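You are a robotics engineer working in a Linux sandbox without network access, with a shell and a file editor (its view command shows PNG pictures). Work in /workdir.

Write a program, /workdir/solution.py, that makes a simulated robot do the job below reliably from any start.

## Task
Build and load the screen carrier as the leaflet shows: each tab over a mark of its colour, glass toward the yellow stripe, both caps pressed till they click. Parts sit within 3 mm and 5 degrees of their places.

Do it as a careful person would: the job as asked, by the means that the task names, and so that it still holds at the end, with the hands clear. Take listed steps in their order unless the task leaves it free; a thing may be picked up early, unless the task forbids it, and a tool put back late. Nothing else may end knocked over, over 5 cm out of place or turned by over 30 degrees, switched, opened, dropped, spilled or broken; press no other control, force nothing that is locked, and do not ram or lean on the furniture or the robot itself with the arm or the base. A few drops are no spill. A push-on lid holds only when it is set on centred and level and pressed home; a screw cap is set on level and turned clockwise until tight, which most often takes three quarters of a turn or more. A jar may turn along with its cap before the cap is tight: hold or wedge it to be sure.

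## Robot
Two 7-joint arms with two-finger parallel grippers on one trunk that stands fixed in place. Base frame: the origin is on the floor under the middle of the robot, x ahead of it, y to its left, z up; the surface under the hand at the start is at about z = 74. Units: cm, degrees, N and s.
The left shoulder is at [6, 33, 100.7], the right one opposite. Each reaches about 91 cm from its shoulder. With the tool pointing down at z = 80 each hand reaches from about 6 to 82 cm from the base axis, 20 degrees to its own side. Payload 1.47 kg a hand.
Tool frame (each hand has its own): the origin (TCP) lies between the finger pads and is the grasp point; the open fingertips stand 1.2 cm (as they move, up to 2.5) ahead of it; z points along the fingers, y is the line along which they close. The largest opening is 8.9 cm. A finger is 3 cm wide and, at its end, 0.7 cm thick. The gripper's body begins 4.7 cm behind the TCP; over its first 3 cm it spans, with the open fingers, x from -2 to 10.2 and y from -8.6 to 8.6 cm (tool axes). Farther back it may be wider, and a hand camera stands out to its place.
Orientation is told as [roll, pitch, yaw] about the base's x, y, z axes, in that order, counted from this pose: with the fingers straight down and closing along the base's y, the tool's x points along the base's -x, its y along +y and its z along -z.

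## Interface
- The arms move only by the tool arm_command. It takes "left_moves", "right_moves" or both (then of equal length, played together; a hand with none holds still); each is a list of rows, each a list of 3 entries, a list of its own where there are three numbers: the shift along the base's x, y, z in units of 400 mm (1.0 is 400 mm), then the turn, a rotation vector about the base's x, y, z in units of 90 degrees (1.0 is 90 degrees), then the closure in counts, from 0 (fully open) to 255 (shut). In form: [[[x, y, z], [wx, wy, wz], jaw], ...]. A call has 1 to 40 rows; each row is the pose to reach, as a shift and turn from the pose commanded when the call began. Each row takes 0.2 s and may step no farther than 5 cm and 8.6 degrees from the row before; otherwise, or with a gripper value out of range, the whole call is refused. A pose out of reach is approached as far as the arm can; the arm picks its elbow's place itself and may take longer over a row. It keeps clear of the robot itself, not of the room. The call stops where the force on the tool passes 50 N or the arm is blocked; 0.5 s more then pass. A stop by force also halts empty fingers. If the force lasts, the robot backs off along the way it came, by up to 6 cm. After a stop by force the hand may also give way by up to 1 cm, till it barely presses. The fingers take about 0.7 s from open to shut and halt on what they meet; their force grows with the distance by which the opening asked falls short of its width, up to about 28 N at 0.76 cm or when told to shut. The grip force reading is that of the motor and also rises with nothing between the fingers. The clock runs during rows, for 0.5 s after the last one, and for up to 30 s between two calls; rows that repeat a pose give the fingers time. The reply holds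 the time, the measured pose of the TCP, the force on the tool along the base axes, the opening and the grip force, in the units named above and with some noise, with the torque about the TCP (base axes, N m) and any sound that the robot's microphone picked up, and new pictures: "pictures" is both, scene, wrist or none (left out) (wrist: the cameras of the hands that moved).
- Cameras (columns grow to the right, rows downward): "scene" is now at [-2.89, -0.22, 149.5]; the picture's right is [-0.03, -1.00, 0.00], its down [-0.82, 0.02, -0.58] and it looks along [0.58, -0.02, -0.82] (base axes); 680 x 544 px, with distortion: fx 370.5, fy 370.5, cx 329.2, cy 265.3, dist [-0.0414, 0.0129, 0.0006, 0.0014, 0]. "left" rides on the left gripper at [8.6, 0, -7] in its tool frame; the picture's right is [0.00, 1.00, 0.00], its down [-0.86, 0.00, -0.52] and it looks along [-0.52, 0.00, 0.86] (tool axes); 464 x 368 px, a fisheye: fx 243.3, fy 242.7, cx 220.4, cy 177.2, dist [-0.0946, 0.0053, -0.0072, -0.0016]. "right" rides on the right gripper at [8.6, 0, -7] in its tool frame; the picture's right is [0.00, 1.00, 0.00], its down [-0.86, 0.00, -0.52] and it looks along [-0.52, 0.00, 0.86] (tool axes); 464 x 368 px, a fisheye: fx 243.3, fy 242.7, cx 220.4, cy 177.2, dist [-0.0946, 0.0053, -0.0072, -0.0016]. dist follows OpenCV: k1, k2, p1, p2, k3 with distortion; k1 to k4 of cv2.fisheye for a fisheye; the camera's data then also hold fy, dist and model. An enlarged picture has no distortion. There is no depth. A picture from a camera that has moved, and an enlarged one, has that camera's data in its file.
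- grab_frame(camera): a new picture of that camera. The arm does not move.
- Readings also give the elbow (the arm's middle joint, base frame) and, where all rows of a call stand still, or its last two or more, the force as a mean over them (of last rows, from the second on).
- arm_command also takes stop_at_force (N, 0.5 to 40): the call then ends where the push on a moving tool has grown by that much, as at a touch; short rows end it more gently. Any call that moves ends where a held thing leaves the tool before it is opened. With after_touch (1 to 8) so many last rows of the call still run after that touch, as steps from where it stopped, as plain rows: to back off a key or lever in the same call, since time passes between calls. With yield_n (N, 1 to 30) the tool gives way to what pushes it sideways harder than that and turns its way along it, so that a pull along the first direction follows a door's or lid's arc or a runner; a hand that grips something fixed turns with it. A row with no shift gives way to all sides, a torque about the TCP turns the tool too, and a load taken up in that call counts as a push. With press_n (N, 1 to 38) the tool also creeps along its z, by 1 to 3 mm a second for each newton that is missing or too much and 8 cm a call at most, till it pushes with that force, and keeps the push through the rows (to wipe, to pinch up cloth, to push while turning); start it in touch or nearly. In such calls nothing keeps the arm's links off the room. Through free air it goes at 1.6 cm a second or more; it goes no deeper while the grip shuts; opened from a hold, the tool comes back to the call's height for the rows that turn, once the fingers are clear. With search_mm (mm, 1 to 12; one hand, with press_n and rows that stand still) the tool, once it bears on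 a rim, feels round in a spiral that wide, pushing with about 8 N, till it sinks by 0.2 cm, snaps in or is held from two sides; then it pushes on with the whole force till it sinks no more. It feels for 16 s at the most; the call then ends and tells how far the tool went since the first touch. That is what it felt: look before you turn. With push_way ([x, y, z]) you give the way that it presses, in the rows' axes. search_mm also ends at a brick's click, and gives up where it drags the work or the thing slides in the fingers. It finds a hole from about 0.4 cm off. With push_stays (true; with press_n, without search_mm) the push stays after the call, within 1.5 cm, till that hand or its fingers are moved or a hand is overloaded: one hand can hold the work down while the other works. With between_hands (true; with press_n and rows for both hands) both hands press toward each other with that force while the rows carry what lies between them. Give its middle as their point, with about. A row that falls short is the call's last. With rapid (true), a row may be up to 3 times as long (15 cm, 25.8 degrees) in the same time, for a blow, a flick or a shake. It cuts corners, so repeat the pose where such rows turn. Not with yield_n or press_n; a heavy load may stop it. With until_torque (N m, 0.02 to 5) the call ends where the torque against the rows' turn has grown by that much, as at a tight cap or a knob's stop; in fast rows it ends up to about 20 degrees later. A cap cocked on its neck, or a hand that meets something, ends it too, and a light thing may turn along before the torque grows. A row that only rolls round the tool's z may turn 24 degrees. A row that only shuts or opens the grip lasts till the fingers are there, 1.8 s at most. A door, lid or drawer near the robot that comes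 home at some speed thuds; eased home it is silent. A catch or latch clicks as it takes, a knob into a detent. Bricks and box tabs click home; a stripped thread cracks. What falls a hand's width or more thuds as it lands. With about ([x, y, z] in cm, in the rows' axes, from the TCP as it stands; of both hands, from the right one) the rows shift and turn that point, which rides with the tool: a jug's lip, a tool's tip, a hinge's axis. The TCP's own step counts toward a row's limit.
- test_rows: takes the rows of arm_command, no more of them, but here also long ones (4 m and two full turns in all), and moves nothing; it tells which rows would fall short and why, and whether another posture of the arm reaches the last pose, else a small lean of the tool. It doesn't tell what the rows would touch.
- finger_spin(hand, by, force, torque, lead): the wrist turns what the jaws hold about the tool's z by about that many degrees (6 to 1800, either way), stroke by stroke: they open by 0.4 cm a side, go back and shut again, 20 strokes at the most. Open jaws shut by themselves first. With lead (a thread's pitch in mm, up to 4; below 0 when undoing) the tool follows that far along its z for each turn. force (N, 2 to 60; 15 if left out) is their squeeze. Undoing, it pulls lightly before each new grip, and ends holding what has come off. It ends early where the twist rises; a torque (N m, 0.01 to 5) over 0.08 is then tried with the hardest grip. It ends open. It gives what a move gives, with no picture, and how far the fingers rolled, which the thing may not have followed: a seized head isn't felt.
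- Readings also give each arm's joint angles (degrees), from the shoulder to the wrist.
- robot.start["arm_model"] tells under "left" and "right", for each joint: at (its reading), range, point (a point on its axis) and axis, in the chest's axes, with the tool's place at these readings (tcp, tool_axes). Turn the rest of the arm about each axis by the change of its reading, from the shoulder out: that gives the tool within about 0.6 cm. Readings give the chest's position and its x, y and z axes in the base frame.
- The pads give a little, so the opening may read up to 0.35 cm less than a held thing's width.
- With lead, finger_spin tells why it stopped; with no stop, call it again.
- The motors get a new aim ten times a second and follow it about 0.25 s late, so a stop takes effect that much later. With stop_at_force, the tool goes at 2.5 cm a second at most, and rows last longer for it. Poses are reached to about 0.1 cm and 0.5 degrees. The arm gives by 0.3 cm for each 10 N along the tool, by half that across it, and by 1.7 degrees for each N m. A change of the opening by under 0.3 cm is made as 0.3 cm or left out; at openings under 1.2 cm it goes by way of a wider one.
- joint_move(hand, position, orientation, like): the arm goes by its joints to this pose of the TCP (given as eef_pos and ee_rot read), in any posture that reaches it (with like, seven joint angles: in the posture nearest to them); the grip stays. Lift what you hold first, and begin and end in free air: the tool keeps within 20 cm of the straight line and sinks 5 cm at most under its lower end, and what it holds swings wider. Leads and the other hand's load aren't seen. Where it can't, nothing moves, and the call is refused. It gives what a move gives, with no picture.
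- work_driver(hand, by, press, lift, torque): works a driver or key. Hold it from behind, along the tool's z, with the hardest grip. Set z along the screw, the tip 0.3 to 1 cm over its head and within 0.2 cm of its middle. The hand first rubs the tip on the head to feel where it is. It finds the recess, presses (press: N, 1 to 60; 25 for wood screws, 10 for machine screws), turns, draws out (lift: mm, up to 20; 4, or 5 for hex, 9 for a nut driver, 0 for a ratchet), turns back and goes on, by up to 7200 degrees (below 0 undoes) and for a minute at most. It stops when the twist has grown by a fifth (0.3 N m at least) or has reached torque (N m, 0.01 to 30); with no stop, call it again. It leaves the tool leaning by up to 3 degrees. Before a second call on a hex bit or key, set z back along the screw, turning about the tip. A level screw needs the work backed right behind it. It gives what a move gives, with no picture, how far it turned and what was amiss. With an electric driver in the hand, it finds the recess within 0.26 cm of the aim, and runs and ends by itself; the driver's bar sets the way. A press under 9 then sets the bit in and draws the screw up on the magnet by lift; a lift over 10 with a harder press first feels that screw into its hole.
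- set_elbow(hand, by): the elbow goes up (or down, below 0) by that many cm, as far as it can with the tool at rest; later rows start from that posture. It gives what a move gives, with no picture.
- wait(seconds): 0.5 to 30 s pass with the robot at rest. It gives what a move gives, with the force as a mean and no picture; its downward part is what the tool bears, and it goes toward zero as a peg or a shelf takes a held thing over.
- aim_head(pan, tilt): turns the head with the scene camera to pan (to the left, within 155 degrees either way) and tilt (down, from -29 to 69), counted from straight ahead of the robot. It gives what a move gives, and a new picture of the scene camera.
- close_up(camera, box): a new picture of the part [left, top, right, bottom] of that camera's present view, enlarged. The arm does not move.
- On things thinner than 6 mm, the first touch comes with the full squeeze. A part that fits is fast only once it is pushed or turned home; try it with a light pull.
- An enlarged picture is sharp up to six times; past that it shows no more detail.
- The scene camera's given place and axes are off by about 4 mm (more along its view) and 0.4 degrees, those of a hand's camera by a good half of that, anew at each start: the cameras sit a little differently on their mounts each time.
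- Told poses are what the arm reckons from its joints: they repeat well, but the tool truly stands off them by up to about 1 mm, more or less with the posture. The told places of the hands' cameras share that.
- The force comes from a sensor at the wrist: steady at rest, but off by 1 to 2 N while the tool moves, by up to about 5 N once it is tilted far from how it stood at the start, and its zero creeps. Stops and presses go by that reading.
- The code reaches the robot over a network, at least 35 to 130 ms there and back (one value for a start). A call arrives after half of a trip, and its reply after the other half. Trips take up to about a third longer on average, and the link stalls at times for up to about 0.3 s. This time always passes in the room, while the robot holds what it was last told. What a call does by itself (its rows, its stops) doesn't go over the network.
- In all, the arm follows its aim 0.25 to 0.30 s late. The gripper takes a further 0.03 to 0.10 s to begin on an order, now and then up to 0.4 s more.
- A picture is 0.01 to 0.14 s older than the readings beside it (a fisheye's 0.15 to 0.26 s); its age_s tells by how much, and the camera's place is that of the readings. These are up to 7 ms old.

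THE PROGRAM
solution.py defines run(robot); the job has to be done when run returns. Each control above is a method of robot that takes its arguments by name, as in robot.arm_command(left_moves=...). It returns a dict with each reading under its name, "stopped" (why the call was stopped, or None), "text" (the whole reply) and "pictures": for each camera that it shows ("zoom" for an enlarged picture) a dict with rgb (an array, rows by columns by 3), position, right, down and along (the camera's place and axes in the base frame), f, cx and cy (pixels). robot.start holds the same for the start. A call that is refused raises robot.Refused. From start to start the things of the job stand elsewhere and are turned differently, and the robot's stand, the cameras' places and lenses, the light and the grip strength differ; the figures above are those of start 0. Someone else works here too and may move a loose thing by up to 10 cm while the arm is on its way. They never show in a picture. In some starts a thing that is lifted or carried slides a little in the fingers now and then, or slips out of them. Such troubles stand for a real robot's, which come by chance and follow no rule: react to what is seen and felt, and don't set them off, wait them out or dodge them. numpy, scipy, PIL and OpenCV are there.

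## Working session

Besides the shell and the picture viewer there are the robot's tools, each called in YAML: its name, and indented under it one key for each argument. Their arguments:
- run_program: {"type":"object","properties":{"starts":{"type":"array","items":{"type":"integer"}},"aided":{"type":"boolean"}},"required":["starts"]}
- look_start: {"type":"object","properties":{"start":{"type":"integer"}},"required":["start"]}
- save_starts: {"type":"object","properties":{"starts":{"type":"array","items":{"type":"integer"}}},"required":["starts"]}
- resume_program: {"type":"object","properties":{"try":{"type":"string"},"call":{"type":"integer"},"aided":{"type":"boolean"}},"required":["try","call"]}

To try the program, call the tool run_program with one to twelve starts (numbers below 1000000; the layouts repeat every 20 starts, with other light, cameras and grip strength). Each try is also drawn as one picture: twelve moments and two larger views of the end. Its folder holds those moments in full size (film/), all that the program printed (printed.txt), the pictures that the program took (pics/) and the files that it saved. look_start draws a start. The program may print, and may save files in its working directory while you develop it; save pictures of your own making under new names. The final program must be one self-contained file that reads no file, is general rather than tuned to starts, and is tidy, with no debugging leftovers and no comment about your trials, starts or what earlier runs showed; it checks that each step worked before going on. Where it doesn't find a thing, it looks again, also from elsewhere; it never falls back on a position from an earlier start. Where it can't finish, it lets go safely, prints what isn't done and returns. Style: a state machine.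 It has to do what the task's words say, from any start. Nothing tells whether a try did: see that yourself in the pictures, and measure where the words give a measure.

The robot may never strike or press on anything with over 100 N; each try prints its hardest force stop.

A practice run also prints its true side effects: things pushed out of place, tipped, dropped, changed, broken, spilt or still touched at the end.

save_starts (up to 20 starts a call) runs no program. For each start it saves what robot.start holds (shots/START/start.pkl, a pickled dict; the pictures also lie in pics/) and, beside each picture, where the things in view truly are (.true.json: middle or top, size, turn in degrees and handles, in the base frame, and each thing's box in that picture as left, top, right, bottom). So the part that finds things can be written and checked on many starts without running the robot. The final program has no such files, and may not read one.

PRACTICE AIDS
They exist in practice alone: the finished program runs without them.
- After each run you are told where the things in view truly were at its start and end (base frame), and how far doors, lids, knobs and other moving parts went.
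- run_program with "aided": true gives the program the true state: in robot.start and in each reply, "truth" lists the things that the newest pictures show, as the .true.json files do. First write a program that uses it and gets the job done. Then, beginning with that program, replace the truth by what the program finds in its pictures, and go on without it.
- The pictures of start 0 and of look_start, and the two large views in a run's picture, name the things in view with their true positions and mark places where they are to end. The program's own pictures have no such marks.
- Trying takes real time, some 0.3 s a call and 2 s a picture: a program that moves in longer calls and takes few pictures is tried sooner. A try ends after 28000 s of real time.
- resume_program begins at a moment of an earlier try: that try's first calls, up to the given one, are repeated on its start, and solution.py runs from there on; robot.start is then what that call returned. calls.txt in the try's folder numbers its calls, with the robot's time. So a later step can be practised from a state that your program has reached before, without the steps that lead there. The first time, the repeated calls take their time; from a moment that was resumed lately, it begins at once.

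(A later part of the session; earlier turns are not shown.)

```bash
cd /workdir && wc -l src/*.py && cat build.sh && cp -r src backup/src_ctx11 && cat src/g_job.py
```

```text
   133 src/a_geometry.py
   327 src/b_vision.py
   120 src/b_volume.py
   272 src/c_parts.py
   259 src/d_arm.py
   206 src/e_plan.py
   245 src/e_rescue.py
   217 src/f_bench.py
   190 src/f_fallen.py
   507 src/g_job.py
  2476 total
#!/bin/bash
cd /workdir
python -c "
import glob
open('solution.py','w').write('\\n\\n\\n'.join(open(f).read().strip() for f in sorted(glob.glob('src/[a-z]_*.py')))+'\\n')"
[ "$1" = final ] || cat dev/tail.py >> solution.py
python -m py_compile solution.py && rm -rf __pycache__ && wc -l solution.py
# ---------------------------------------------------------------- the job

VIEW_HEIGHT = TABLE + 15.2
OVER_A_HEAP = TABLE + 20.0
SAG = 2.5       # by so much a part may hang lower in the fingers than it was taken
STATIONS = [(0, 0, 90), (-10, 0, 90), (0, 10, 180), (0, -10, 180), (-10, 0, 270), (0, 0, 270)]
NUDGES = [(0.0, 0.0, 0.0), (0.0, 0.0, 0.0), (0.0, 0.1, 0.0), (0.0, -0.1, 0.0), (0.0, 0.0, 0.5), (0.0, 0.0, -0.5),
          (0.2, 0.1, -0.5), (-0.2, -0.1, 0.5), (0.2, -0.1, -0.5), (-0.2, 0.1, 0.5),
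          (0.0, 0.2, 0.0), (0.0, -0.2, 0.0), (0.4, 0.0, 0.0), (-0.4, 0.0, 0.0)]


class Job:
    """The state machine. Each state is a method that returns the state to go on with."""

    def __init__(self, robot):
        self.link = Link(robot)
        self.arms = {hand: Arm(self.link, hand) for hand in SHOULDERS}
        self.bench = Bench()
        self.scene_correction = np.eye(4)
        self.arm = self.part = self.seat = self.plan = self.lean = self.way = self.push = None
        self.span = 0.0
        self.slide = self.drag = np.zeros(3)
        self.failures, self.tried = Counter(), []
        self.random = np.random.default_rng(0)

    def run(self):
        state = self.find_base
        while state:
            try:
                state = state()
            except Dropped:
                state = self.recover
            except (Trouble, self.link.robot.Refused) as trouble:
                state = self.give_up(trouble)

    def again(self, state, reason, limit=4):
        """Goes back to a state, unless the same thing has gone wrong too often in this step."""
        self.failures[reason] += 1
        if self.failures[reason] > limit:
            raise Trouble(reason)
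        return state

    def use(self, hand, clear=CLEAR_HEIGHT):
        self.arms[other(hand)].park(clear)
        self.arm = self.arms[hand]

    @property
    def load(self):
        return self.arm and self.arm.load

    @property
    def meeting(self):
        """How far ahead a part is held up in the air: within easy reach, yet over the table."""
        return np.clip(self.bench.ahead, 48.0, 61.0)

    def check_hold(self):
        if self.arm.opening < self.span - 0.2 - 0.04 * self.span:
            raise Dropped

    # ------------------------------------------------------------ looking over the table

    def head_view(self, points, pieces=1):
        """A picture from the head, enlarged to these points."""
        view = Picture(self.link.call("aim_head", pan=0.0, tilt=48.0)["pictures"]["scene"])
        pixels = view.project(points)
        (left, top), (right, bottom) = np.clip([pixels.min(0), pixels.max(0)], 0, view.rgb.shape[1::-1])
        cuts = np.linspace(left + 4, right - 4, pieces + 1)
        boxes = [[int(start - 4), int(top), int(end + 4), int(bottom)] for start, end in zip(cuts, cuts[1:])]
        picture = stitched([self.link.call("close_up", camera="scene", box=each)["pictures"]["zoom"] for each in boxes])
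        picture.pose = picture.pose @ self.scene_correction
        return picture

    def overview(self, clear=CLEAR_HEIGHT):
        """The whole table, with both arms out of the way."""
        for arm in self.arms.values():
            arm.park(clear)
        return self.head_view([(30, 62, TABLE), (30, -62, TABLE), (105, 0, TABLE + 6)], 3)

    def views(self):
        """Pictures of the table: from the head, then from each hand at several places."""
        yield self.overview()
        if not self.load:
            for hand, shoulder in SHOULDERS.items():
                self.use(hand)
                for x, y in ((70, 0.9), (62, 1.5), (45, 1.2), (45, 0.3), (66, 0.2)):
                    place = np.array([x, y * shoulder[1], TABLE + 24])
                    tool = frame(*place, bearing(place - shoulder) + 180, 20.0) @ DOWN
                    self.arm.travel(within_reach(hand, tool), opening=FULL_OPENING)
                    yield self.arm.look()

    def look_round(self, place, first, scale):
        """Pictures of a place on the table from four sides."""
        place = np.array([*place[:2], TABLE + 3.0])
        self.use(min(SHOULDERS, key=lambda hand: norm(SHOULDERS[hand] - place)), OVER_A_HEAP)
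        arm, pictures = self.arm, []
        for side in range(first, 360, 90):
            eye = place + scale * (15.0 * direction(bearing(place - SHOULDERS[arm.hand]) + side) + (0.0, 0.0, 26.0))
            arm.travel(plan_view(arm.hand, eye, place, arm.pose, self.bench.obstacles()), FULL_OPENING, OVER_A_HEAP)
            pictures.append(arm.look())
        return pictures

    def find_base(self):
        for picture in self.views():
            if self.bench.find_base(picture, frame(*TABLE_MIDDLE), (30, 45), range(0, 360, 3)):
                return self.calibrate if not self.bench.built and not self.load else self.align
        raise Trouble("the base is not to be seen")

    def calibrate(self):
        """Each hand sees the base from several sides, which tells how the cameras sit on their mounts."""
        bench = self.bench
        for hand, shoulder in SHOULDERS.items():
            self.use(hand)
            middle, sights = frame(*bench.base[:2, 3], VIEW_HEIGHT, bearing(bench.base[:3, 3] - shoulder)), []
            for out, aside, roll in STATIONS:
                tool = middle @ frame(out, aside, 0.0, roll) @ frame(x=3.0) @ DOWN
                self.arm.travel(within_reach(hand, tool, 63.0), opening=FULL_OPENING)
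                sights.append(look_for(self.arm.look(), BASE.patches, BASE.edges, bench.base, 3.0, range(-4, 5),
                                       (0.5, 0.5, 0.3, 2.0, 0.5, 0.5)))
            solution = all(sights) and hand_eye([sight.matches[0] for sight in sights], levelled(sights[-1].pose, TABLE))
            if not solution:
                return self.again(self.find_base, "the hands do not see the base where it should be")
            bench.base, correction = solution
            self.arm.camera_correction = self.arm.camera_correction @ correction
        return self.arrange

    def arrange(self):
        """Lines the head's camera up with the hands, and decides whether the base must come nearer."""
        bench, picture = self.bench, self.overview()
        seen = look_for(picture, BASE.patches, BASE.edges, bench.base, 3.5, range(-3, 4), FROM_AFAR, 0.3)
        if not seen:
            return self.again(self.find_base, "the head does not see the base where it should be")
        correction = inverse(picture.pose) @ bench.base @ inverse(seen.pose) @ picture.pose
        self.scene_correction, picture.pose = self.scene_correction @ correction, picture.pose @ correction
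        bench.take_stock(picture)
        self.drag = plan_drag(bench.holder, bench.screens()) if bench.screens() else np.zeros(3)
        parts = [Part(part.kind, shifted(part.pose, self.drag * part.kind.is_screen)) for part in bench.loose]
        self.slide = plan_slide(picture, bench.base, parts, bench.todo)
        return self.slide_base if self.slide.any() else self.choose

    def slide_base(self):
        """Hooks the base's far edge with both fingers and draws it nearer."""
        bench = self.bench
        hand, hooks = plan_hook(bench.base, self.slide, bench.obstacles()[1:])
        self.use(hand)
        arm, goal = self.arm, shifted(bench.base, self.slide)
        arm.travel(within_reach(hand, raised(hooks[0], 3.0)), opening=HOOK_OPENING)
        if not arm.feel(hooks[0], force=5.0):
            slack = -1.3 * unit(self.slide)
            arm.feel(*(pose for hook in hooks[1:] for pose in (hook, shifted(hook, slack))), force=20.0)
        arm.move(shifted(arm.pose, (0.8, 0.0, 0.3)), within_reach(hand, shifted(arm.pose, (0.8, 0.0, 3.0))))
        arm.travel(self.view_from(frame(*goal[:3, 3], heading(arm.aim @ DOWN)) @ DOWN), opening=FULL_OPENING)
        if not bench.find_base(arm.look(), goal, 12.0, range(-20, 21, 2)):
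            return self.again(self.find_base, "the base is lost from sight")
        if distance(bench.base, goal) > 2.0:
            return self.again(self.arrange, "the base does not come nearer")
        return self.choose

    def survey(self):
        """Looks for the parts that the next step needs. One that is nowhere to be seen may have fallen over."""
        bench, kind = self.bench, self.seat.kind
        for picture in self.views():
            bench.take_stock(picture)
            if bench.missing(kind) <= 0:
                return self.choose
        self.part = next((part for part in bench.vacant if part.kind is kind), Part(kind, frame(*TABLE_MIDDLE)))
        bench.loose.append(self.part)
        bench.vacant.clear()
        return self.again(self.recover, f"a {kind.name} is not to be seen")

    # ------------------------------------------------------------ taking a part

    def choose(self):
        """Picks the part, the hand and the grip for the leaflet's next step."""
        bench = self.bench
        if not bench.todo:
            return self.finish
        self.seat, kind = bench.todo[0], bench.todo[0].kind
        if self.drag.any():
            self.part, self.plan = plan_drag_grip(bench.screens())
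        elif bench.missing(kind) > 0:
            return self.survey
        else:
            parts = [part for part in bench.loose if part.kind is kind]
            seats = [Part(kind, bench.base @ step.pose) for step in bench.todo if step.kind is kind]
            things = bench.fixtures() + bench.loose if kind in (BAR, CAP) else ()
            self.part, _, self.plan = plan_kind(parts, seats, things, bench.standing_screens())[0]
        if self.plan.cost >= IMPOSSIBLE:
            return self.recover
        self.use(self.plan.hand)
        return self.find_screen if self.part.kind.is_screen else self.find_part

    def afresh(self, reason):
        """Goes for a part again. If that has not helped twice, it may no longer stand as it should."""
        if self.failures[reason] >= 2 and not self.drag.any():
            return self.again(self.recover, reason, 6)
        if self.part.kind.is_screen:
            self.bench.find_holder(self.overview())
        return self.again(self.choose, reason, 6)

    def view_from(self, tool):
        return within_reach(self.arm.hand, raised(tool, max(0.0, VIEW_HEIGHT - tool[2, 3])))

    def beside(self, tool):
        """A screen is seen from beside its plane, where its tab shows its face."""
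        aside = tool[:3, 1] * np.sign(tool[:3, 1] @ (SHOULDERS[self.arm.hand] - tool[:3, 3]))
        return shifted(tool, 6 * aside - 3 * tool[:3, 0])

    def find_part(self):
        self.arm.travel(self.view_from(self.part.pose @ self.plan.grip), opening=FULL_OPENING)
        self.lean, before, reason = np.zeros(3), self.part.pose, f"the {self.part.kind.name} is not where it was seen"
        if not self.bench.follow_part(self.arm.look(), self.part):
            self.bench.forget(self.part)
            return self.again(self.survey, reason, 6)
        return self.grasp if mismatch(self.part.kind, before, self.part.pose) < 1.8 else self.again(self.choose, reason, 6)

    def find_screen(self):
        view = self.view_from(self.beside(self.part.pose @ self.plan.grip))
        self.arm.travel(view, opening=self.part.kind.openings[0])
        self.lean = self.bench.follow_screen(self.arm.look(), self.part)
        return self.afresh(f"the {self.part.kind.name} is not where it was seen") if self.lean is None else self.grasp

    def grasp(self):
        arm, kind = self.arm, self.part.kind
        tool = self.part.pose @ self.plan.grip
        above = within_reach(arm.hand, raised(shifted(tool, self.lean), self.plan.depth + 1.0))
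        arm.grip(kind.openings[0])
        arm.travel(above)
        arm.settle(above)
        blocked = arm.feel(shifted(tool, self.lean), force=6.0)
        if blocked and kind.is_screen:      # narrower and over the slot, the fingers pass a leaning neighbour
            arm.grip(0.8, by=(0.0, 0.0, 0.1) - self.lean)
            blocked, self.lean = arm.feel(tool, force=6.0), np.zeros(3)
        if not blocked:
            arm.grip(0.0, by=-self.lean)
        if blocked or not arm.pinches(kind.size[1]):
            arm.grip(kind.openings[0])
            arm.move(above)
            return self.afresh(f"the fingers miss the {kind.name}")
        if self.drag.any():
            return self.drag_holder
        x, _, z, _, pitch, _ = unframe(inverse(arm.pose) @ tool)
        arm.load, self.span = Part(kind, frame(x, 0.0, z, pitch=pitch) @ inverse(self.plan.seat_grip)), kind.size[1]
        arm.move(within_reach(arm.hand, raised(arm.aim, 2.0)), pace=0.7, rest=0)
        return self.align

    def drag_holder(self):
        """Draws the holder nearer by its nearest screen, so that the farthest comes within reach."""
        arm, start = self.arm, self.arm.pose
        arm.feel(shifted(arm.aim, self.drag), force=14.0, pace=0.4)
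        moved = (arm.pose - start)[:3, 3] * (1, 1, 0)
        arm.grip(self.part.kind.openings[0], by=(arm.pose - arm.aim)[:3, 3])
        arm.move(raised(arm.aim, 5.0), pace=1.0, rest=0)
        self.bench.place_holder(shifted(self.bench.holder, moved))
        self.drag = np.zeros(3)
        return self.choose

    # ------------------------------------------------------------ setting it in

    def align(self):
        """Holds the part over its seat, and sees both in one picture."""
        arm, bench, kind = self.arm, self.bench, self.seat.kind
        height = kind.entry + HOVER + {CAP: 2.0, RAIL: 5.0 * bench.panels_lean}.get(kind, 0.0)
        view = raised(bench.base @ self.seat.pose @ inverse(arm.load.pose), height)
        if kind is BAR:
            view = shifted(view, 3.5 * view[:3, 1])
        arm.travel(within_reach(arm.hand, raised(view, SAG)))
        self.check_hold()
        if arm.move(within_reach(arm.hand, view), pace=0.5, stop_at_force=4.5):
            return self.again(self.inspect, f"the {kind.name} slides in the fingers")
        picture = arm.look()
        before, arm.load.pose = arm.load.pose, see_load(picture, kind, arm.pose, arm.load.pose)
        if mismatch(kind, before, arm.load.pose) > 1.0:
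            return self.again(self.inspect, f"the {kind.name} slides in the fingers")
        picture = picture.behind(boxes_of([arm.load], arm.pose))
        if not bench.follow_base(picture, bench.base):
            return self.again(self.find_base, "the carrier is not where it was seen")
        self.way = bench.way_in(picture, self.seat)
        return self.insert

    def insert(self):
        arm, kind, target = self.arm, self.seat.kind, self.way[-1]
        reason = f"the {kind.name} does not go in"
        along, across, yaw = NUDGES[self.failures[reason]]
        nudge = target @ frame(along, across, 0.0, yaw) @ inverse(target)
        above, *way, home = [nudge @ pose @ inverse(arm.load.pose) for pose in self.way]
        arm.move(above, pace=1.5)
        arm.settle(above)
        arm.feel(*way, raised(home, -0.3), force=4.5 if kind.is_screen else 10.0, pace=0.35)
        short = (arm.pose - home)[2, 3]
        if kind is CAP and 0.4 < short < 1.5:
            arm.move(arm.aim, press_n=10.0, search_mm=4.0, push_way=[0.0, 0.0, -1.0])
        if kind.is_screen and 1.0 < short < 4.0:    # it is in both slots, and only rubs
            arm.feel(raised(arm.aim, -short), force=9.0)
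        if (arm.pose - home)[2, 3] < 0.2 + 0.3 * kind.entry:
            return self.release
        arm.move(raised(arm.aim, (above - arm.aim)[2, 3]), pace=1.0)
        doubtful = self.failures[reason] % 4 == 2 and kind is not CAP
        return self.again(self.inspect if doubtful else self.align, reason, len(NUDGES) - 1)

    def release(self):
        arm, kind, u = self.arm, self.seat.kind, self.seat.pose[0, 3]
        beside_rail = kind.is_screen and abs(u) > SLOTS[-2] + 1.0
        away = -0.2 * np.sign(u) * beside_rail * self.bench.base[:3, 0]
        self.part.pose, arm.load = self.way[-1], None
        arm.grip(kind.openings[1], by=(arm.pose - arm.aim)[:3, 3] + away)
        arm.move(within_reach(arm.hand, raised(arm.aim, kind.depth + 1.0)), pace=1.0, rest=0)
        return self.check

    def check(self):
        """Sees from above that the part sits in its place."""
        arm, bench, kind = self.arm, self.bench, self.seat.kind
        view = raised(arm.aim, 3.0)
        if kind.is_screen or kind is RAIL:
            arm.travel(self.view_from(self.beside(view)))
        else:
            arm.travel(self.view_from(view), FULL_OPENING)
        return self.secure if bench.sits(arm.look(), self.seat) else self.recover

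    def secure(self):
        """A cap is pushed down its pin with the shut fingertips till it clicks."""
        if self.seat.kind is not CAP or "snap" in self.link.sounds:
            return self.tick_off
        hand, tool = plan_press(self.part.pose, self.arm.hand, self.arm.pose)
        self.use(hand)
        arm = self.arm
        arm.travel(raised(tool, 1.0), opening=0.0)
        arm.feel(raised(tool, -0.6), force=6.0)
        for _ in range(9):
            deeper = shifted(arm.aim, (*(tool - arm.pose)[:2, 3], -0.5))
            if "snap" in self.link.sounds or arm.force[2] > 42.0 or arm.move(deeper, pace=0.3, rest=0):
                break
        arm.move(raised(tool, 1.0), pace=0.7, rest=0)
        return self.check if "snap" in self.link.sounds else self.again(self.check, "the cap does not click", 3)

    def tick_off(self):
        self.bench.fill(self.seat, self.part)
        self.failures, self.tried, self.link.sounds = Counter(), [], []
        return self.choose

    # ------------------------------------------------------------ getting a part back

    def recover(self):
        """Looks from all sides for a part that has left the fingers or does not sit as it should."""
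        bench, part, kind = self.bench, self.part, self.part.kind
        expected = [part.pose, bench.base @ self.seat.pose]
        if self.load:
            expected.insert(0, self.arm.pose @ self.load.pose)
            self.arm.load = None
        pictures, place, things = [], expected[0], bench.surroundings(part)
        scale = 0.55 if kind is CAP else 1.0
        for attempt in range(4):
            if attempt > 1 or kind is CAP:
                place = spot(self.overview(OVER_A_HEAP), kind, expected, things, self.random)
            pictures = pictures[-4:] + self.look_round(place[:3, 3], 45 - 45 * (attempt % 2), scale)
            sight = locate(pictures, kind, [place, *expected], things, self.random, 24.0 * scale ** 2)
            if sight and sight.support > (0.68 if kind is CAP else SURE) and merit_of(sight) > 1.5:
                part.pose = laid_flat(kind, sight.pose)
                if bench.is_seated(part.pose, self.seat):
                    return self.secure
                if kind is CAP and stands_free(part, things):
                    part.pose = levelled(part.pose, TABLE + kind.rest)
                    return self.again(self.choose, "the cap cannot be put on")
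                return self.again(self.salvage, f"the {kind.name} cannot be taken up again", 10)
        raise Trouble(f"the {kind.name} is lost from sight")

    def salvage(self):
        """Takes the part up as it lies, and draws it clear."""
        part, kind, things = self.part, self.part.kind, self.bench.surroundings(self.part)
        goal = self.bench.goal(self.seat)
        hand, grip = plan_salvage(goal, part.pose, boxes_of(things), self.tried)
        self.push = kind is not CAP and plan_push(goal, part, things, self.tried, grip.costs + 2.5 * len(self.tried) - 5.0)
        if self.push:
            return self.push_free
        if grip.costs >= IMPOSSIBLE:
            raise Trouble(f"the {kind.name} lies out of reach")
        tool, self.span = part.pose @ grip.tools, grip.spans
        self.tried.append(tool)
        arm = self.approach(hand, tool @ frame(z=-5.0), grip.openings)
        if self.take(arm, tool, grip):
            arm.load = Part(kind, pinched(kind, inverse(arm.pose) @ part.pose, self.span))
            if any(self.draw_out(ways_out(arm, self.span, things)[choice]) for choice in (0, 3, 6, 9)):
                self.tried = []
                return self.stand_cap if kind is CAP else self.inspect
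            part.pose, arm.load = arm.pose @ arm.load.pose, None
        arm.grip(grip.openings)
        arm.feel(arm.aim @ frame(z=-5.0), force=9.0)
        return self.recover

    def approach(self, hand, tool, opening):
        """Brings a hand to a pose near the fallen part, which may stand higher than all else."""
        clear = max(CLEAR_HEIGHT, corners_of(boxes_of([self.part]))[:, 2].max() + 2.0)
        self.use(hand, clear)
        self.arm.travel(tool, opening, clear)
        return self.arm

    def draw_out(self, shifts):
        """Tells whether the load came all the way without catching on something."""
        for shift in shifts:
            if self.arm.feel(shifted(self.arm.aim, shift), force=7.0):
                self.arm.move(shifted(self.arm.aim, -0.5 * unit(shift)))
                return False
        return True

    def push_free(self):
        """The fingers push the part along its length, out of the place that hems it in."""
        push, self.tried = self.push, [self.push.tool]
        on_table = corners_of(boxes_of([self.part]))[:, 2].max() < TABLE + BASE_SIZE[2]
        arm = self.approach(push.hand, raised(push.tool, 4.0), push.opening)
        arm.settle(arm.aim)
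        if arm.feel(raised(push.tool, -1.0 if on_table else -0.4), force=3.5, pace=0.3) and not on_table:
            arm.move(raised(arm.aim, 0.1), rest=0)
        start = arm.pose
        if (start - push.tool)[2, 3] < 1.0:
            arm.feel(shifted(arm.aim, push.shift + unit(push.shift)), force=7.0 if on_table else 2.0, pace=0.3)
            self.part.pose = shifted(self.part.pose, (arm.pose - start)[:3, 3])
        arm.feel(shifted(arm.aim, -0.6 * unit(push.shift)), raised(arm.aim, 3.0), force=9.0)
        self.bench.find_base(self.overview(OVER_A_HEAP), self.bench.base, 6.0, range(-15, 16, 3))
        return self.recover

    def stand_cap(self):
        """A cap is set down on the table, as upright as the grip allows, to be taken afresh."""
        self.set_down(righting(inverse(self.load.pose)[None])[0][0])
        return self.recover

    @staticmethod
    def take(arm, tool, grip):
        """Feels its way in along the fingers and shuts them. Tells whether they hold the part."""
        arm.settle(arm.aim)
        growth = fingertip(grip.spans) - fingertip(grip.openings)
        touched = arm.feel(tool @ frame(z=1.5 * growth), force=3.5, pace=0.4)
        short = (tool - arm.pose)[:3, 3] @ tool[:3, 2]
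        if short > 0.7:
            return False
        arm.grip(0.0, by=-tool[:3, 2] * growth * (0.7 if touched else 1.0))
        return arm.pinches(grip.spans, 0.9)

    def inspect(self):
        """Shows the part to the head from both sides, to see how it sits between the fingers."""
        arm, kind, views = self.arm, self.part.kind, []
        tools = [frame(self.meeting, 0.3 * SHOULDERS[arm.hand][1], MEETING_HEIGHT, yaw) @ DOWN for yaw in (-90, 90)]
        for tool in sorted(tools, key=lambda tool: abs(posture(arm.hand, tool)[2] - arm.roll)):
            arm.travel(arm.lifted(tool, CLEAR_HEIGHT))
            self.check_hold()
            room = [(pose, low - 3.0, high + 3.0) for pose, low, high in boxes_of([arm.load], arm.pose)]
            picture = self.head_view(corners_of(room))
            views.append(see_in_hand(picture, arm.load, arm.pose, self.span, self.bench.surroundings(self.part)))
        flips = list(zip(*views))
        sights = max(flips, key=lambda flip: sum(map(merit_of, flip)) + (flip is flips[0]))
        least = max(0.4, 0.75 * max(sight.support for sight in sights))
        seen = [sight.pose for sight in sights if sight.support > least] or [arm.load.pose]
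        held = pinched(kind, halfway(seen[0], seen[-1]), self.span)
        holds = np.array([held @ frame(yaw=turn) for turn in kind.turns])
        goal = self.bench.goal(self.seat)
        costs = goal.directly(arm.hand, inverse(holds))
        arm.load.pose = holds[costs.argmin()]
        return self.align if costs.min() < goal.least_cost + HANDOVER and arm.pinches(self.span) else self.hand_over

    def hand_over(self):
        """The other hand takes the part by a better grip."""
        giver, taker, kind = self.arm, self.arms[other(self.arm.hand)], self.part.kind
        grip, pose = plan_handover(self.bench.goal(self.seat), giver.hand, giver.load, self.span, self.meeting)
        if grip.costs >= IMPOSSIBLE:
            raise Trouble(f"the {kind.name} cannot be turned the right way")
        giver.travel(pose @ inverse(giver.load.pose))
        tool = giver.pose @ giver.load.pose @ grip.tools
        taker.travel(tool @ frame(z=-12.0), grip.openings)
        self.check_hold()
        if self.take(taker, tool, grip):
            taker.load = Part(kind, pinched(kind, inverse(taker.pose) @ giver.pose @ giver.load.pose, grip.spans))
            giver.load, self.arm, free, opening, self.span = None, taker, giver, self.span + 2.0, grip.spans
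        else:
            free, opening = taker, grip.openings
        free.grip(opening)
        free.move(free.aim @ frame(z=-12.0), pace=1.5)
        free.park()
        return self.again(self.inspect, f"the hands cannot pass the {kind.name} on", 5)

    # ------------------------------------------------------------ the end

    def set_down(self, attitude):
        """Lays the load on a free spot of the table, with the tool in this attitude."""
        arm = self.arm
        tool = plan_set_down(arm, attitude, self.bench.surroundings(self.part)[1:], self.bench.ahead)
        arm.travel(raised(tool, SAG + 0.5))
        arm.feel(raised(tool, -1.0), force=3.0, pace=0.12)
        self.part.pose, arm.load = arm.pose @ arm.load.pose, None
        arm.grip(self.span + 2.0)
        arm.move(arm.aim @ frame(z=-5.0), pace=1.0)

    def give_up(self, trouble):
        """Lets go safely and tells what is left to do."""
        print(f"Stopped because {trouble}. Not done:", ", ".join(step.kind.name for step in self.bench.todo))
        with suppress(Trouble, Dropped, self.link.robot.Refused):
            if self.load:
                self.set_down(DOWN)
        for arm in self.arms.values():
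            with suppress(Trouble, Dropped, self.link.robot.Refused):
                arm.park(OVER_A_HEAP)

    def finish(self):
        for arm in self.arms.values():
            arm.park()
        print("The carrier is built and loaded.")


def run(robot):
    Job(robot).run()
```

```bash
cd /workdir && cat src/f_bench.py src/f_fallen.py
```

```text
# ---------------------------------------------------------------- what is where

LEVEL = (0.5, 0.5, 0.0, 3.0, 0.0, 0.0)
FROM_AFAR = (1.0, 1.0, 1.0, 3.0, 0.3, 0.3)
TABLE_MIDDLE, TABLE_REACH = np.array([62.0, 0.0, TABLE]), (38.0, 68.0)
SURE = 0.5


def look_for(picture, patches, edges, guess, reach, turns, freedom=LEVEL, cell=0.2, least=0.35):
    """Searches round the guess by colour, then fits the edges. Returns None if they don't agree."""
    for _, pose in search(picture, patches, guess[:3, 3], reach, heading(guess) + np.array(turns), cell, least=least):
        sight = fit([picture], edges, pose, freedom, 3 * cell)
        if sight.support > SURE:
            return sight
    return None


def search_table(picture, kind, least):
    """The poses in which parts of this kind seem to stand waiting."""
    return [pose for _, pose in search(picture, kind.patches, TABLE_MIDDLE + (0, 0, kind.rest), TABLE_REACH, kind.headings,
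                                       min(0.3, kind.size[0] / 11), 6, (kind.size[0], 2.5), least)]


def is_new(pose, known):
    return all(distance(pose, each) > 2.0 for each in known)


def see_load(picture, kind, tool, held):
    """The part's pose in the tool's frame, for it may have slid down or turned between the fingers."""
    if kind.is_screen or kind is CAP:
        return held
    pinch = inverse(held) @ frame(z=1.5)
    guesses = [tool @ held @ pinch @ frame(pitch=pitch) @ inverse(pinch) @ frame(z=-slid)
               for slid in (0.0, 0.6, 1.2) for pitch in (0.0, -4.0, 4.0) if slid or not pitch]
    sights = [fit([picture], kind.edges, guess, (0.2, 0.05, 0.4, 0.3, 3.0, 0.0), 0.3) for guess in guesses]
    best = max(sights, key=lambda sight: sight.support + 0.1 * (sight is sights[0]))
    return inverse(tool) @ best.pose if best.support > SURE else held


class Bench:
    """What is known of the things on the table, and how pictures bring it up to date."""

    def __init__(self):
        self.todo, self.built, self.loose = leaflet_steps(), [], []
        self.base = self.holder = self.rack = self.leaflet = None
        self.vacant = []    # parts that a closer look did not bear out

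    def carrier(self):
        return [Part(BASE, np.eye(4)), *self.built]

    @property
    def panels_lean(self):
        """They do so in their grooves till a rail holds them."""
        return not any(part.kind is RAIL for part in self.built)

    def screens(self):
        return [part for part in self.loose if part.kind.is_screen]

    def standing_screens(self):
        """Those in the holder and those in the carrier."""
        return self.screens() + [Part(part.kind, self.base @ part.pose) for part in self.built if part.kind.is_screen]

    def missing(self, kind):
        return sum(step.kind is kind for step in self.todo) - sum(part.kind is kind for part in self.loose)

    def fixtures(self):
        known = ((HOLDER, self.holder), (RACK, self.rack), (LEAFLET, self.leaflet))
        return ([Part(part.kind, self.base @ part.pose) for part in self.carrier()]
                + [Part(kind, pose) for kind, pose in known if pose is not None])

    @property
    def ahead(self):
        """How far from the robot the row of things stands, which is well inside the table's edge."""
        return np.median([part.pose[0, 3] for part in self.fixtures() if part.kind in (BASE, HOLDER, RACK)])

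    def obstacles(self):
        return boxes_of(self.fixtures())

    def surroundings(self, part):
        """Everything that is known, but for this part."""
        return [Part(GROUND, np.eye(4)), *self.fixtures(), *(each for each in self.loose if each is not part)]

    def goal(self, seat):
        return Goal(seat.kind, self.base @ seat.pose, boxes_of(self.carrier(), self.base))

    def fill(self, seat, part):
        self.loose.remove(part)
        self.todo.remove(seat)
        self.built.append(seat)

    def forget(self, part):
        self.loose.remove(part)
        self.vacant.append(part)

    def find_base(self, picture, guess, reach, turns, cell=0.4):
        frame_parts = [part for part in self.carrier() if part.kind in (BASE, PANEL, RAIL)]
        for _, pose in search(picture, patches_of(frame_parts), guess[:3, 3], reach,
                              heading(guess) + np.array(turns), cell, least=0.2):
            return self.follow_base(picture, pose) or self.follow_base(picture, pose, FROM_AFAR)
        return False

    def follow_base(self, picture, guess, freedom=LEVEL):
        """Refines the carrier's pose from a picture that shows it close to the guess."""
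        rigid = [part for part in self.carrier() if part.kind in (BASE, PANEL, RAIL)]
        rigid = rigid[:1] if self.panels_lean else rigid
        sight = fit([picture.behind(boxes_of(self.built, guess))], edges_of(rigid), guess, freedom, 0.5)
        if sight.support > SURE:
            self.base = levelled(sight.pose, TABLE)
        return sight.support > SURE

    def place_holder(self, pose):
        for screen in self.screens():
            screen.pose = pose @ inverse(self.holder) @ screen.pose
        self.holder = pose

    def stock(self):
        return [Part(screen.kind, inverse(self.holder) @ screen.pose) for screen in self.screens()]

    def find_holder(self, picture):
        rim = [each for each in HOLDER.patches if each[0] == "table"]
        patches = HOLDER.patches if self.holder is None else rim + patches_of(self.stock())
        for _, pose in search(picture, patches, TABLE_MIDDLE, TABLE_REACH, np.arange(0, 360, 2), 0.3, 4, (8, 8), 0.1):
            if distance(pose, self.base) > 16:
                self.holder = pose
                self.loose = [part for part in self.loose if not part.kind.is_screen]
                self.loose += [Part(part.kind, pose @ part.pose) for part in screens_in_holder(picture, pose)]
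                return

    def take_stock(self, picture):
        """Looks for those things whose places are not known."""
        picture = picture.behind(boxes_of(self.built, self.base))
        if self.leaflet is None:
            for _, pose in search(picture, LEAFLET.patches, (self.base[0, 3] + 28, 0.0, TABLE), (16, 30),
                                  np.arange(-30, 31, 2), 0.4, least=0.55):
                self.leaflet = pose @ frame(x=-1.5) @ LEAFLET_LEAN
        if any(self.missing(kind) for kind in SCREENS.values()):
            self.find_holder(picture)
        for kind in filter(self.missing, (PANEL, RAIL, BAR, CAP)):
            for pose in search_table(picture, kind, kind.least):
                known = [part.pose for part in self.loose + self.vacant if part.kind is kind]
                if self.missing(kind) > 0 and is_new(pose, known):
                    self.loose.append(Part(kind, pose))
        racked = [part.pose for part in self.loose if part.kind in (PANEL, RAIL)]
        if self.rack is None and len(racked) == 4:
            self.rack = frame(*np.mean(racked, axis=0)[:2, 3], TABLE, heading(racked[-1]))

    def follow_part(self, picture, part):
        """Refines a loose part's pose from close by. Tells whether it is still there."""
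        kind = part.kind
        turns, leeway = ([0], 0.0) if kind is CAP else (range(-14, 15), 2.0)
        sights = [look_for(picture, kind.patches, kind.edges, part.pose @ frame(yaw=turn), 3.2, turns,
                           (0.5, 0.5, 0, leeway, 0, 0), 0.1, 0.6) for turn in (0, 180)[:1 + (kind is PANEL)]]
        if any(sights):
            part.pose = max(filter(None, sights), key=lambda sight: sight.support).pose
        return any(sights)

    def follow_screen(self, picture, screen):
        """Refines the poses of the holder and of a screen in it.

        Returns how far the screen's top leans off its slot, or None if they are not there.
        """
        stock = self.stock()
        yaw = heading(along_lines(picture, raised(self.holder, 5.0), 16.0, 21.0, np.arange(-5, 5.1, 0.25)))
        for _, pose in search(picture, patches_of(stock), self.holder[:3, 3], 1.4, [yaw], 0.1):
            holder = fit([picture.behind(boxes_of(stock, pose))], edges_of([Part(HOLDER, np.eye(4)), *stock]),
                         pose, (0.5, 0.5, 0, 0, 0, 0), 0.6)
            if holder.support > SURE / 2:
                self.place_holder(holder.pose)
                tab = fit([picture], screen.kind.edges, screen.pose, (0.3, 0.6, 0, 0, 0, 0), 0.7)
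                if tab.support > SURE:
                    along, across, _ = (inverse(screen.pose) @ tab.pose)[:3, 3]
                    screen.pose = screen.pose @ frame(x=along)
                    return 0.85 * across * screen.pose[:3, 1]
        return None

    def see_panel(self, picture, seat):
        """The best fit of a panel that stands in its groove and may lean."""
        return max((fit([picture], PANEL.edges, self.base @ seat.pose @ frame(y=lean), (0.15, 0.3, 0, 0.3, 0, 0), 0.25)
                    for lean in (0.0, 0.3, 0.6)), key=lambda sight: sight.support * sight.visible)

    def sits(self, picture, seat):
        """Whether the picture shows the part down in its seat."""
        self.follow_base(picture.behind(boxes_of([seat], self.base)), self.base)
        picture, target = picture.behind(boxes_of(self.built, self.base)), self.base @ seat.pose
        if seat.kind is PANEL:
            target = self.see_panel(picture, seat).pose
        sight = fit([picture], seat.kind.edges, target, (0.2, 0.1, 0.3, 0.3, 1.0, 0.0), 0.4)
        _, _, height, _, pitch, _ = unframe(inverse(target) @ sight.pose)
        return sight.support > SURE and abs(height) < 0.65 and abs(pitch) < 2.5

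    def is_seated(self, pose, seat):
        """Whether a part in this pose is in its seat."""
        kind, play = seat.kind, 0.5 + 0.4 * (seat.kind is PANEL)
        ends = np.array([(-0.5, 0.0, 0.0), (0.5, 0.0, 0.0)]) * kind.size[0]
        offsets = [inverse(self.base @ seat.pose) @ pose @ frame(yaw=turn) for turn in kind.turns]
        return any(norm(carry(offset, ends) - ends).max() < play and offset[2, 2] > 0.98 for offset in offsets)

    def way_in(self, picture, seat):
        """The poses by which a part goes from above its seat into it, as the picture shows the carrier."""
        kind, target = seat.kind, self.base @ seat.pose
        if kind is RAIL and self.panels_lean:
            front, back = ((self.see_panel(picture, panel).pose - self.base @ panel.pose)[:3, 3] @ target[:3, 0]
                           for panel in sorted(self.built[:2], key=lambda panel: -panel.pose[1, 3]))
            return rail_way(target, *np.clip((0.85 * front, 1.15 * back), -0.52, 0.52))
        if kind is PANEL:
            return panel_way(target)
        if kind.is_screen:
            return screen_way(target, kind)
        if kind in (BAR, CAP):
            hidden = picture.behind(boxes_of(self.built, self.base))
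            far, near = (fit([hidden], RAIL.edges, self.base @ rail.pose, (0.1, 0.1, 0, 0.3, 0, 0), 0.3).pose[:3, 3]
                         for rail in self.built[2:4])
            place = (far + near) / 2 + (far - near) * seat.pose[0, 3] / (2 * PIN_SPACING)
            target = frame(*place[:2], target[2, 3], bearing(far - near))
        return [raised(target, kind.entry + HOVER), target]


# ---------------------------------------------------------------- finding a part that has fallen

ANY_WAY = (0.5, 0.5, 0.5, 3.0, 3.0, 6.0)


def telling(skin):
    """The skin with its areas weighted: a small patch of a strong colour tells more than a dull face."""
    skin = skin.copy()
    for tint in np.unique(skin[:, 7]):
        own = skin[:, 7] == tint
        skin[own, 6] *= (1.0 if tint < len(HUES) else 0.35) / np.sqrt(skin[own, 6].sum())
    return skin


def thinned(skin, count, random):
    picks = random.choice(len(skin), count, p=skin[:, 6] / skin[:, 6].sum())
    return np.c_[skin[picks, :6], np.full(count, skin[:, 6].sum() / count), skin[picks, 7]]


def hot_spots(clues, tint, near, reach):
    """The points in space that several pictures show in this colour though nothing known is there."""
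    axes = [np.arange(near[k] - reach, near[k] + reach, 0.6) for k in (0, 1)] + [np.arange(0.2, 15, 0.6) + TABLE]
    grid = np.stack(np.meshgrid(*axes), -1).reshape(-1, 3)
    votes = sum(each.gain(grid, tint) for each in clues)
    return grid[votes > max(0.7, 0.6 * votes.max())]


def about(pivots, turns):
    return stacked(turns, pivots - (turns @ pivots[..., None])[..., 0])


def agreement(clues, kind, poses, count, strictness, random):
    """How well the pictures bear out each pose, judged by so many samples of the part's skin and edges."""
    patches, edges = thinned(telling(kind.skin), count, random), random.choice(kind.contour, count)
    return sum(each.colours(poses, patches, strictness) + 0.03 * len(kind.contour) * each.lines(poses, edges)
               for each in clues)


def candidates(clues, kind, expected, reach, random):
    """Poses that explain the new colours in the pictures, found by trial and improvement."""
    skin, quarter_turns = kind.skin, Rotation.create_group("O").as_matrix()
    marks = skin[skin[:, 7] == skin[-1, 7], :3]
    poses = list(expected)
    for tint in {skin[-1, 7], skin[:, 7].min()}:
        spots = hot_spots(clues, int(tint), expected[0][:3, 3], reach)
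        if len(spots):
            tumbles = Rotation.from_euler("xyz", random.normal(0, (100, 30, 35), (8000, 3)), degrees=True)
            turns = expected[0][:3, :3] @ tumbles.as_matrix()
            points = random.choice(skin[skin[:, 7] == tint, :3], len(turns))
            seeds = stacked(turns, random.choice(spots, len(turns)) - (turns @ points[..., None])[..., 0])
            poses += list(seeds[np.argsort(-agreement(clues, kind, seeds, 60, 0.2, random))[:40 if tint == skin[-1, 7] else 15]])
    for progress in np.linspace(0.0, 1.0, 24):
        count = 1500 // len(poses)
        sizes = 0.1 ** progress * random.uniform(0.0, 1.0, (len(poses) * count, 1))
        sizes[::count] = 0.0
        turns = Rotation.from_rotvec(random.normal(0, (30, 15, 15), (len(sizes), 3)) * sizes, degrees=True)
        moves = about(random.choice(marks, len(sizes)), turns.as_matrix())
        moves[:, :3, 3] += random.normal(0, 1.0, (len(sizes), 3)) * sizes
        moves[1::count] = about(marks.mean(axis=0), random.choice(quarter_turns, len(poses)))
        trials = np.repeat(poses, count, axis=0) @ moves
        scores = agreement(clues, kind, trials, int(100 + 150 * progress), 0.2 + 0.5 * progress, random)
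        scores, trials = scores.reshape(-1, count), trials.reshape(-1, count, 4, 4)
        poses, scores = trials[np.arange(len(poses)), scores.argmax(axis=1)], scores.max(axis=1)
        poses = distinct(poses[np.argsort(-scores)], kind, 0.8)[:int(60 - 50 * progress)]
    return poses


def mismatch(kind, one, other):
    """How far a part's corners lie apart between two poses, at the most."""
    return norm(corners_of([(one, *kind.boxes[0])]) - corners_of([(other, *kind.boxes[0])])).max()


def distinct(poses, kind, apart):
    kept = []
    for pose in poses:
        if all(mismatch(kind, pose, other) > apart for other in kept):
            kept.append(pose)
    return kept


def flipped(kind, pose):
    """The poses in which a part fills the same room."""
    middle = frame(z=-kind.size[2] / 2)
    return [pose @ middle @ frame(0, 0, 0, *turn) @ inverse(middle) for turn in np.eye(4, 3, -1) * 180]


def on_table(kind, pose):
    """The nearest pose in which a long part lies on the table with one of its long faces."""
    middle = frame(z=-kind.size[2] / 2)
    x, y, _, yaw, _, roll = unframe(pose @ middle)
    quarters = round(roll / 90)
    return frame(x, y, TABLE + kind.size[2 - quarters % 2] / 2, yaw, 0.0, 90 * quarters) @ inverse(middle)


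def merit_of(sight):
    return (sight.support - 0.4) * sight.visible / 25


def turn_between(one, other):
    return np.degrees(Rotation.from_matrix(one[:3, :3].T @ other[:3, :3]).magnitude())


def see_body(pictures, kind, guess, freedom):
    """Fits all of a part's edges, first loosely and then closely."""
    for reach in (0.6, 0.3):
        hidden = [picture.behind(boxes_of([Part(kind, guess)])) for picture in pictures]
        sight = fit(hidden, kind.contour, guess, 2 * reach * np.array(freedom), reach)
        guess = sight.pose
    return sight


def locate(pictures, kind, expected, things, random, reach=24.0):
    """The likeliest fit of a part that is none of the known things, or None.

    expected holds poses that it may have, the one in which it was last seen first.
    """
    clues = [Clues(picture, blocks_of(things)) for picture in pictures]
    pictures = [picture.behind(boxes_of(things)) for picture in pictures]

    def likeliest(guesses):
        sights = [see_body(pictures, kind, guess, ANY_WAY) for guess in guesses]
        twins = [pose for thing in things if thing.kind.size == kind.size for pose in flipped(kind, thing.pose)]
        sights = [sight for sight in sights if all(mismatch(kind, sight.pose, twin) > 1.2 for twin in twins)]
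        return max(sights, default=None, key=lambda sight: (
            merit_of(sight) - turn_between(sight.pose, expected[0]) / 150
            + sum(each.colours(sight.pose[None], telling(kind.skin), 0.5)[0] for each in clues)))

    sight = likeliest(candidates(clues, kind, expected, reach, random) + expected)
    sight = sight and likeliest([sight.pose, on_table(kind, sight.pose)])
    return likeliest(flipped(kind, sight.pose)) if sight and not kind.is_screen else sight


def spot(picture, kind, expected, things, random):
    """Roughly where a picture of the whole table shows the part, or else where it was last seen."""
    if kind is CAP:
        known = [thing.pose for thing in things if thing.kind is kind]
        poses = search_table(picture.behind(boxes_of(things)), kind, 0.55)
        return next((pose for pose in poses if is_new(pose, known)), expected[0])
    sight = locate([picture], kind, expected, things, random, 60.0)
    return sight.pose if sight else expected[0]


def laid_flat(kind, pose):
    """A part that lies on its side, but for a little, is taken to lie quite so."""
    _, width, height = kind.size
    lean = (np.degrees(np.arctan2(pose[2, 2], pose[2, 1])) + 90.0) % 180.0 - 90.0
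    middle = frame(z=-height / 2)
    if kind is not CAP and mismatch(kind, pose, on_table(kind, pose)) < 0.8:
        return on_table(kind, pose)
    return pose @ middle @ frame(roll=lean) @ inverse(middle) if abs(np.radians(lean)) * height < width < height else pose


def stands_free(part, things):
    """Whether a part stands upright on the table, with room round it."""
    upright = part.pose[2, 2] > 0.9 and abs(part.pose[2, 3] - TABLE - part.kind.rest) < 0.6
    return upright and not overlap(boxes_of([part]), boxes_of(each for each in things if each.kind is not GROUND), 3.0)


def pinched(kind, held, span):
    """The pose nearest to this one in the tool's frame at which fingers that close on the span hold the part."""
    middle = frame(z=-kind.size[2] / 2)
    centre = held @ middle
    across = centre[:3, 1 if span == kind.size[1] else 2]
    turn = Rotation.align_vectors([(0.0, np.sign(across[1]), 0.0)], [across])[0].as_matrix()
    centre = about(np.array([0.0, 0.0, 1.0]), turn[None])[0] @ centre
    centre[1, 3] = 0.0
    return centre @ inverse(middle)


def see_in_hand(picture, load, tool, span, things):
    """The fit, in the tool's frame, of a part that may have slid and turned between the fingers; for each flip."""
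    kind, hand = load.kind, hand_boxes(tool, span)

    def refined(pose):
        for reach in (0.6, 0.3):
            hidden = picture.behind(hand + boxes_of([Part(kind, pose)], tool))
            sight = fit([hidden], moved_edges(kind.contour, pose), tool, (0.5, 0.05, 0.5, 0.3, 3.0, 0.3), reach)
            sight.pose = pose = inverse(tool) @ sight.pose @ pose
        return sight

    clues = Clues(picture, blocks_of(things) + [(pose, "black", low, high) for pose, low, high in hand])
    shifts = itertools.product(np.arange(-2.4, 2.5, 0.4), np.arange(-2.4, 2.5, 0.4), range(-30, 31, 3))
    slides = np.array([frame(x, 0.0, z + 1.5, pitch=pitch) @ frame(z=-1.5) for x, z, pitch in shifts])
    scores = agreement([clues], kind, tool @ slides @ load.pose, 200, 0.7, np.random.default_rng(0))
    sights = [refined(pose @ frame(x=along)) for pose in (load.pose, slides[scores.argmax()] @ load.pose)
              for along in (0.0, -0.8, 0.8)]
    best = max(sights, key=lambda sight: sight.support + 0.04 * (sight is sights[0]))
    return [best, *map(refined, flipped(kind, best.pose)[1:] if kind in (PANEL, RAIL) else [])]
```

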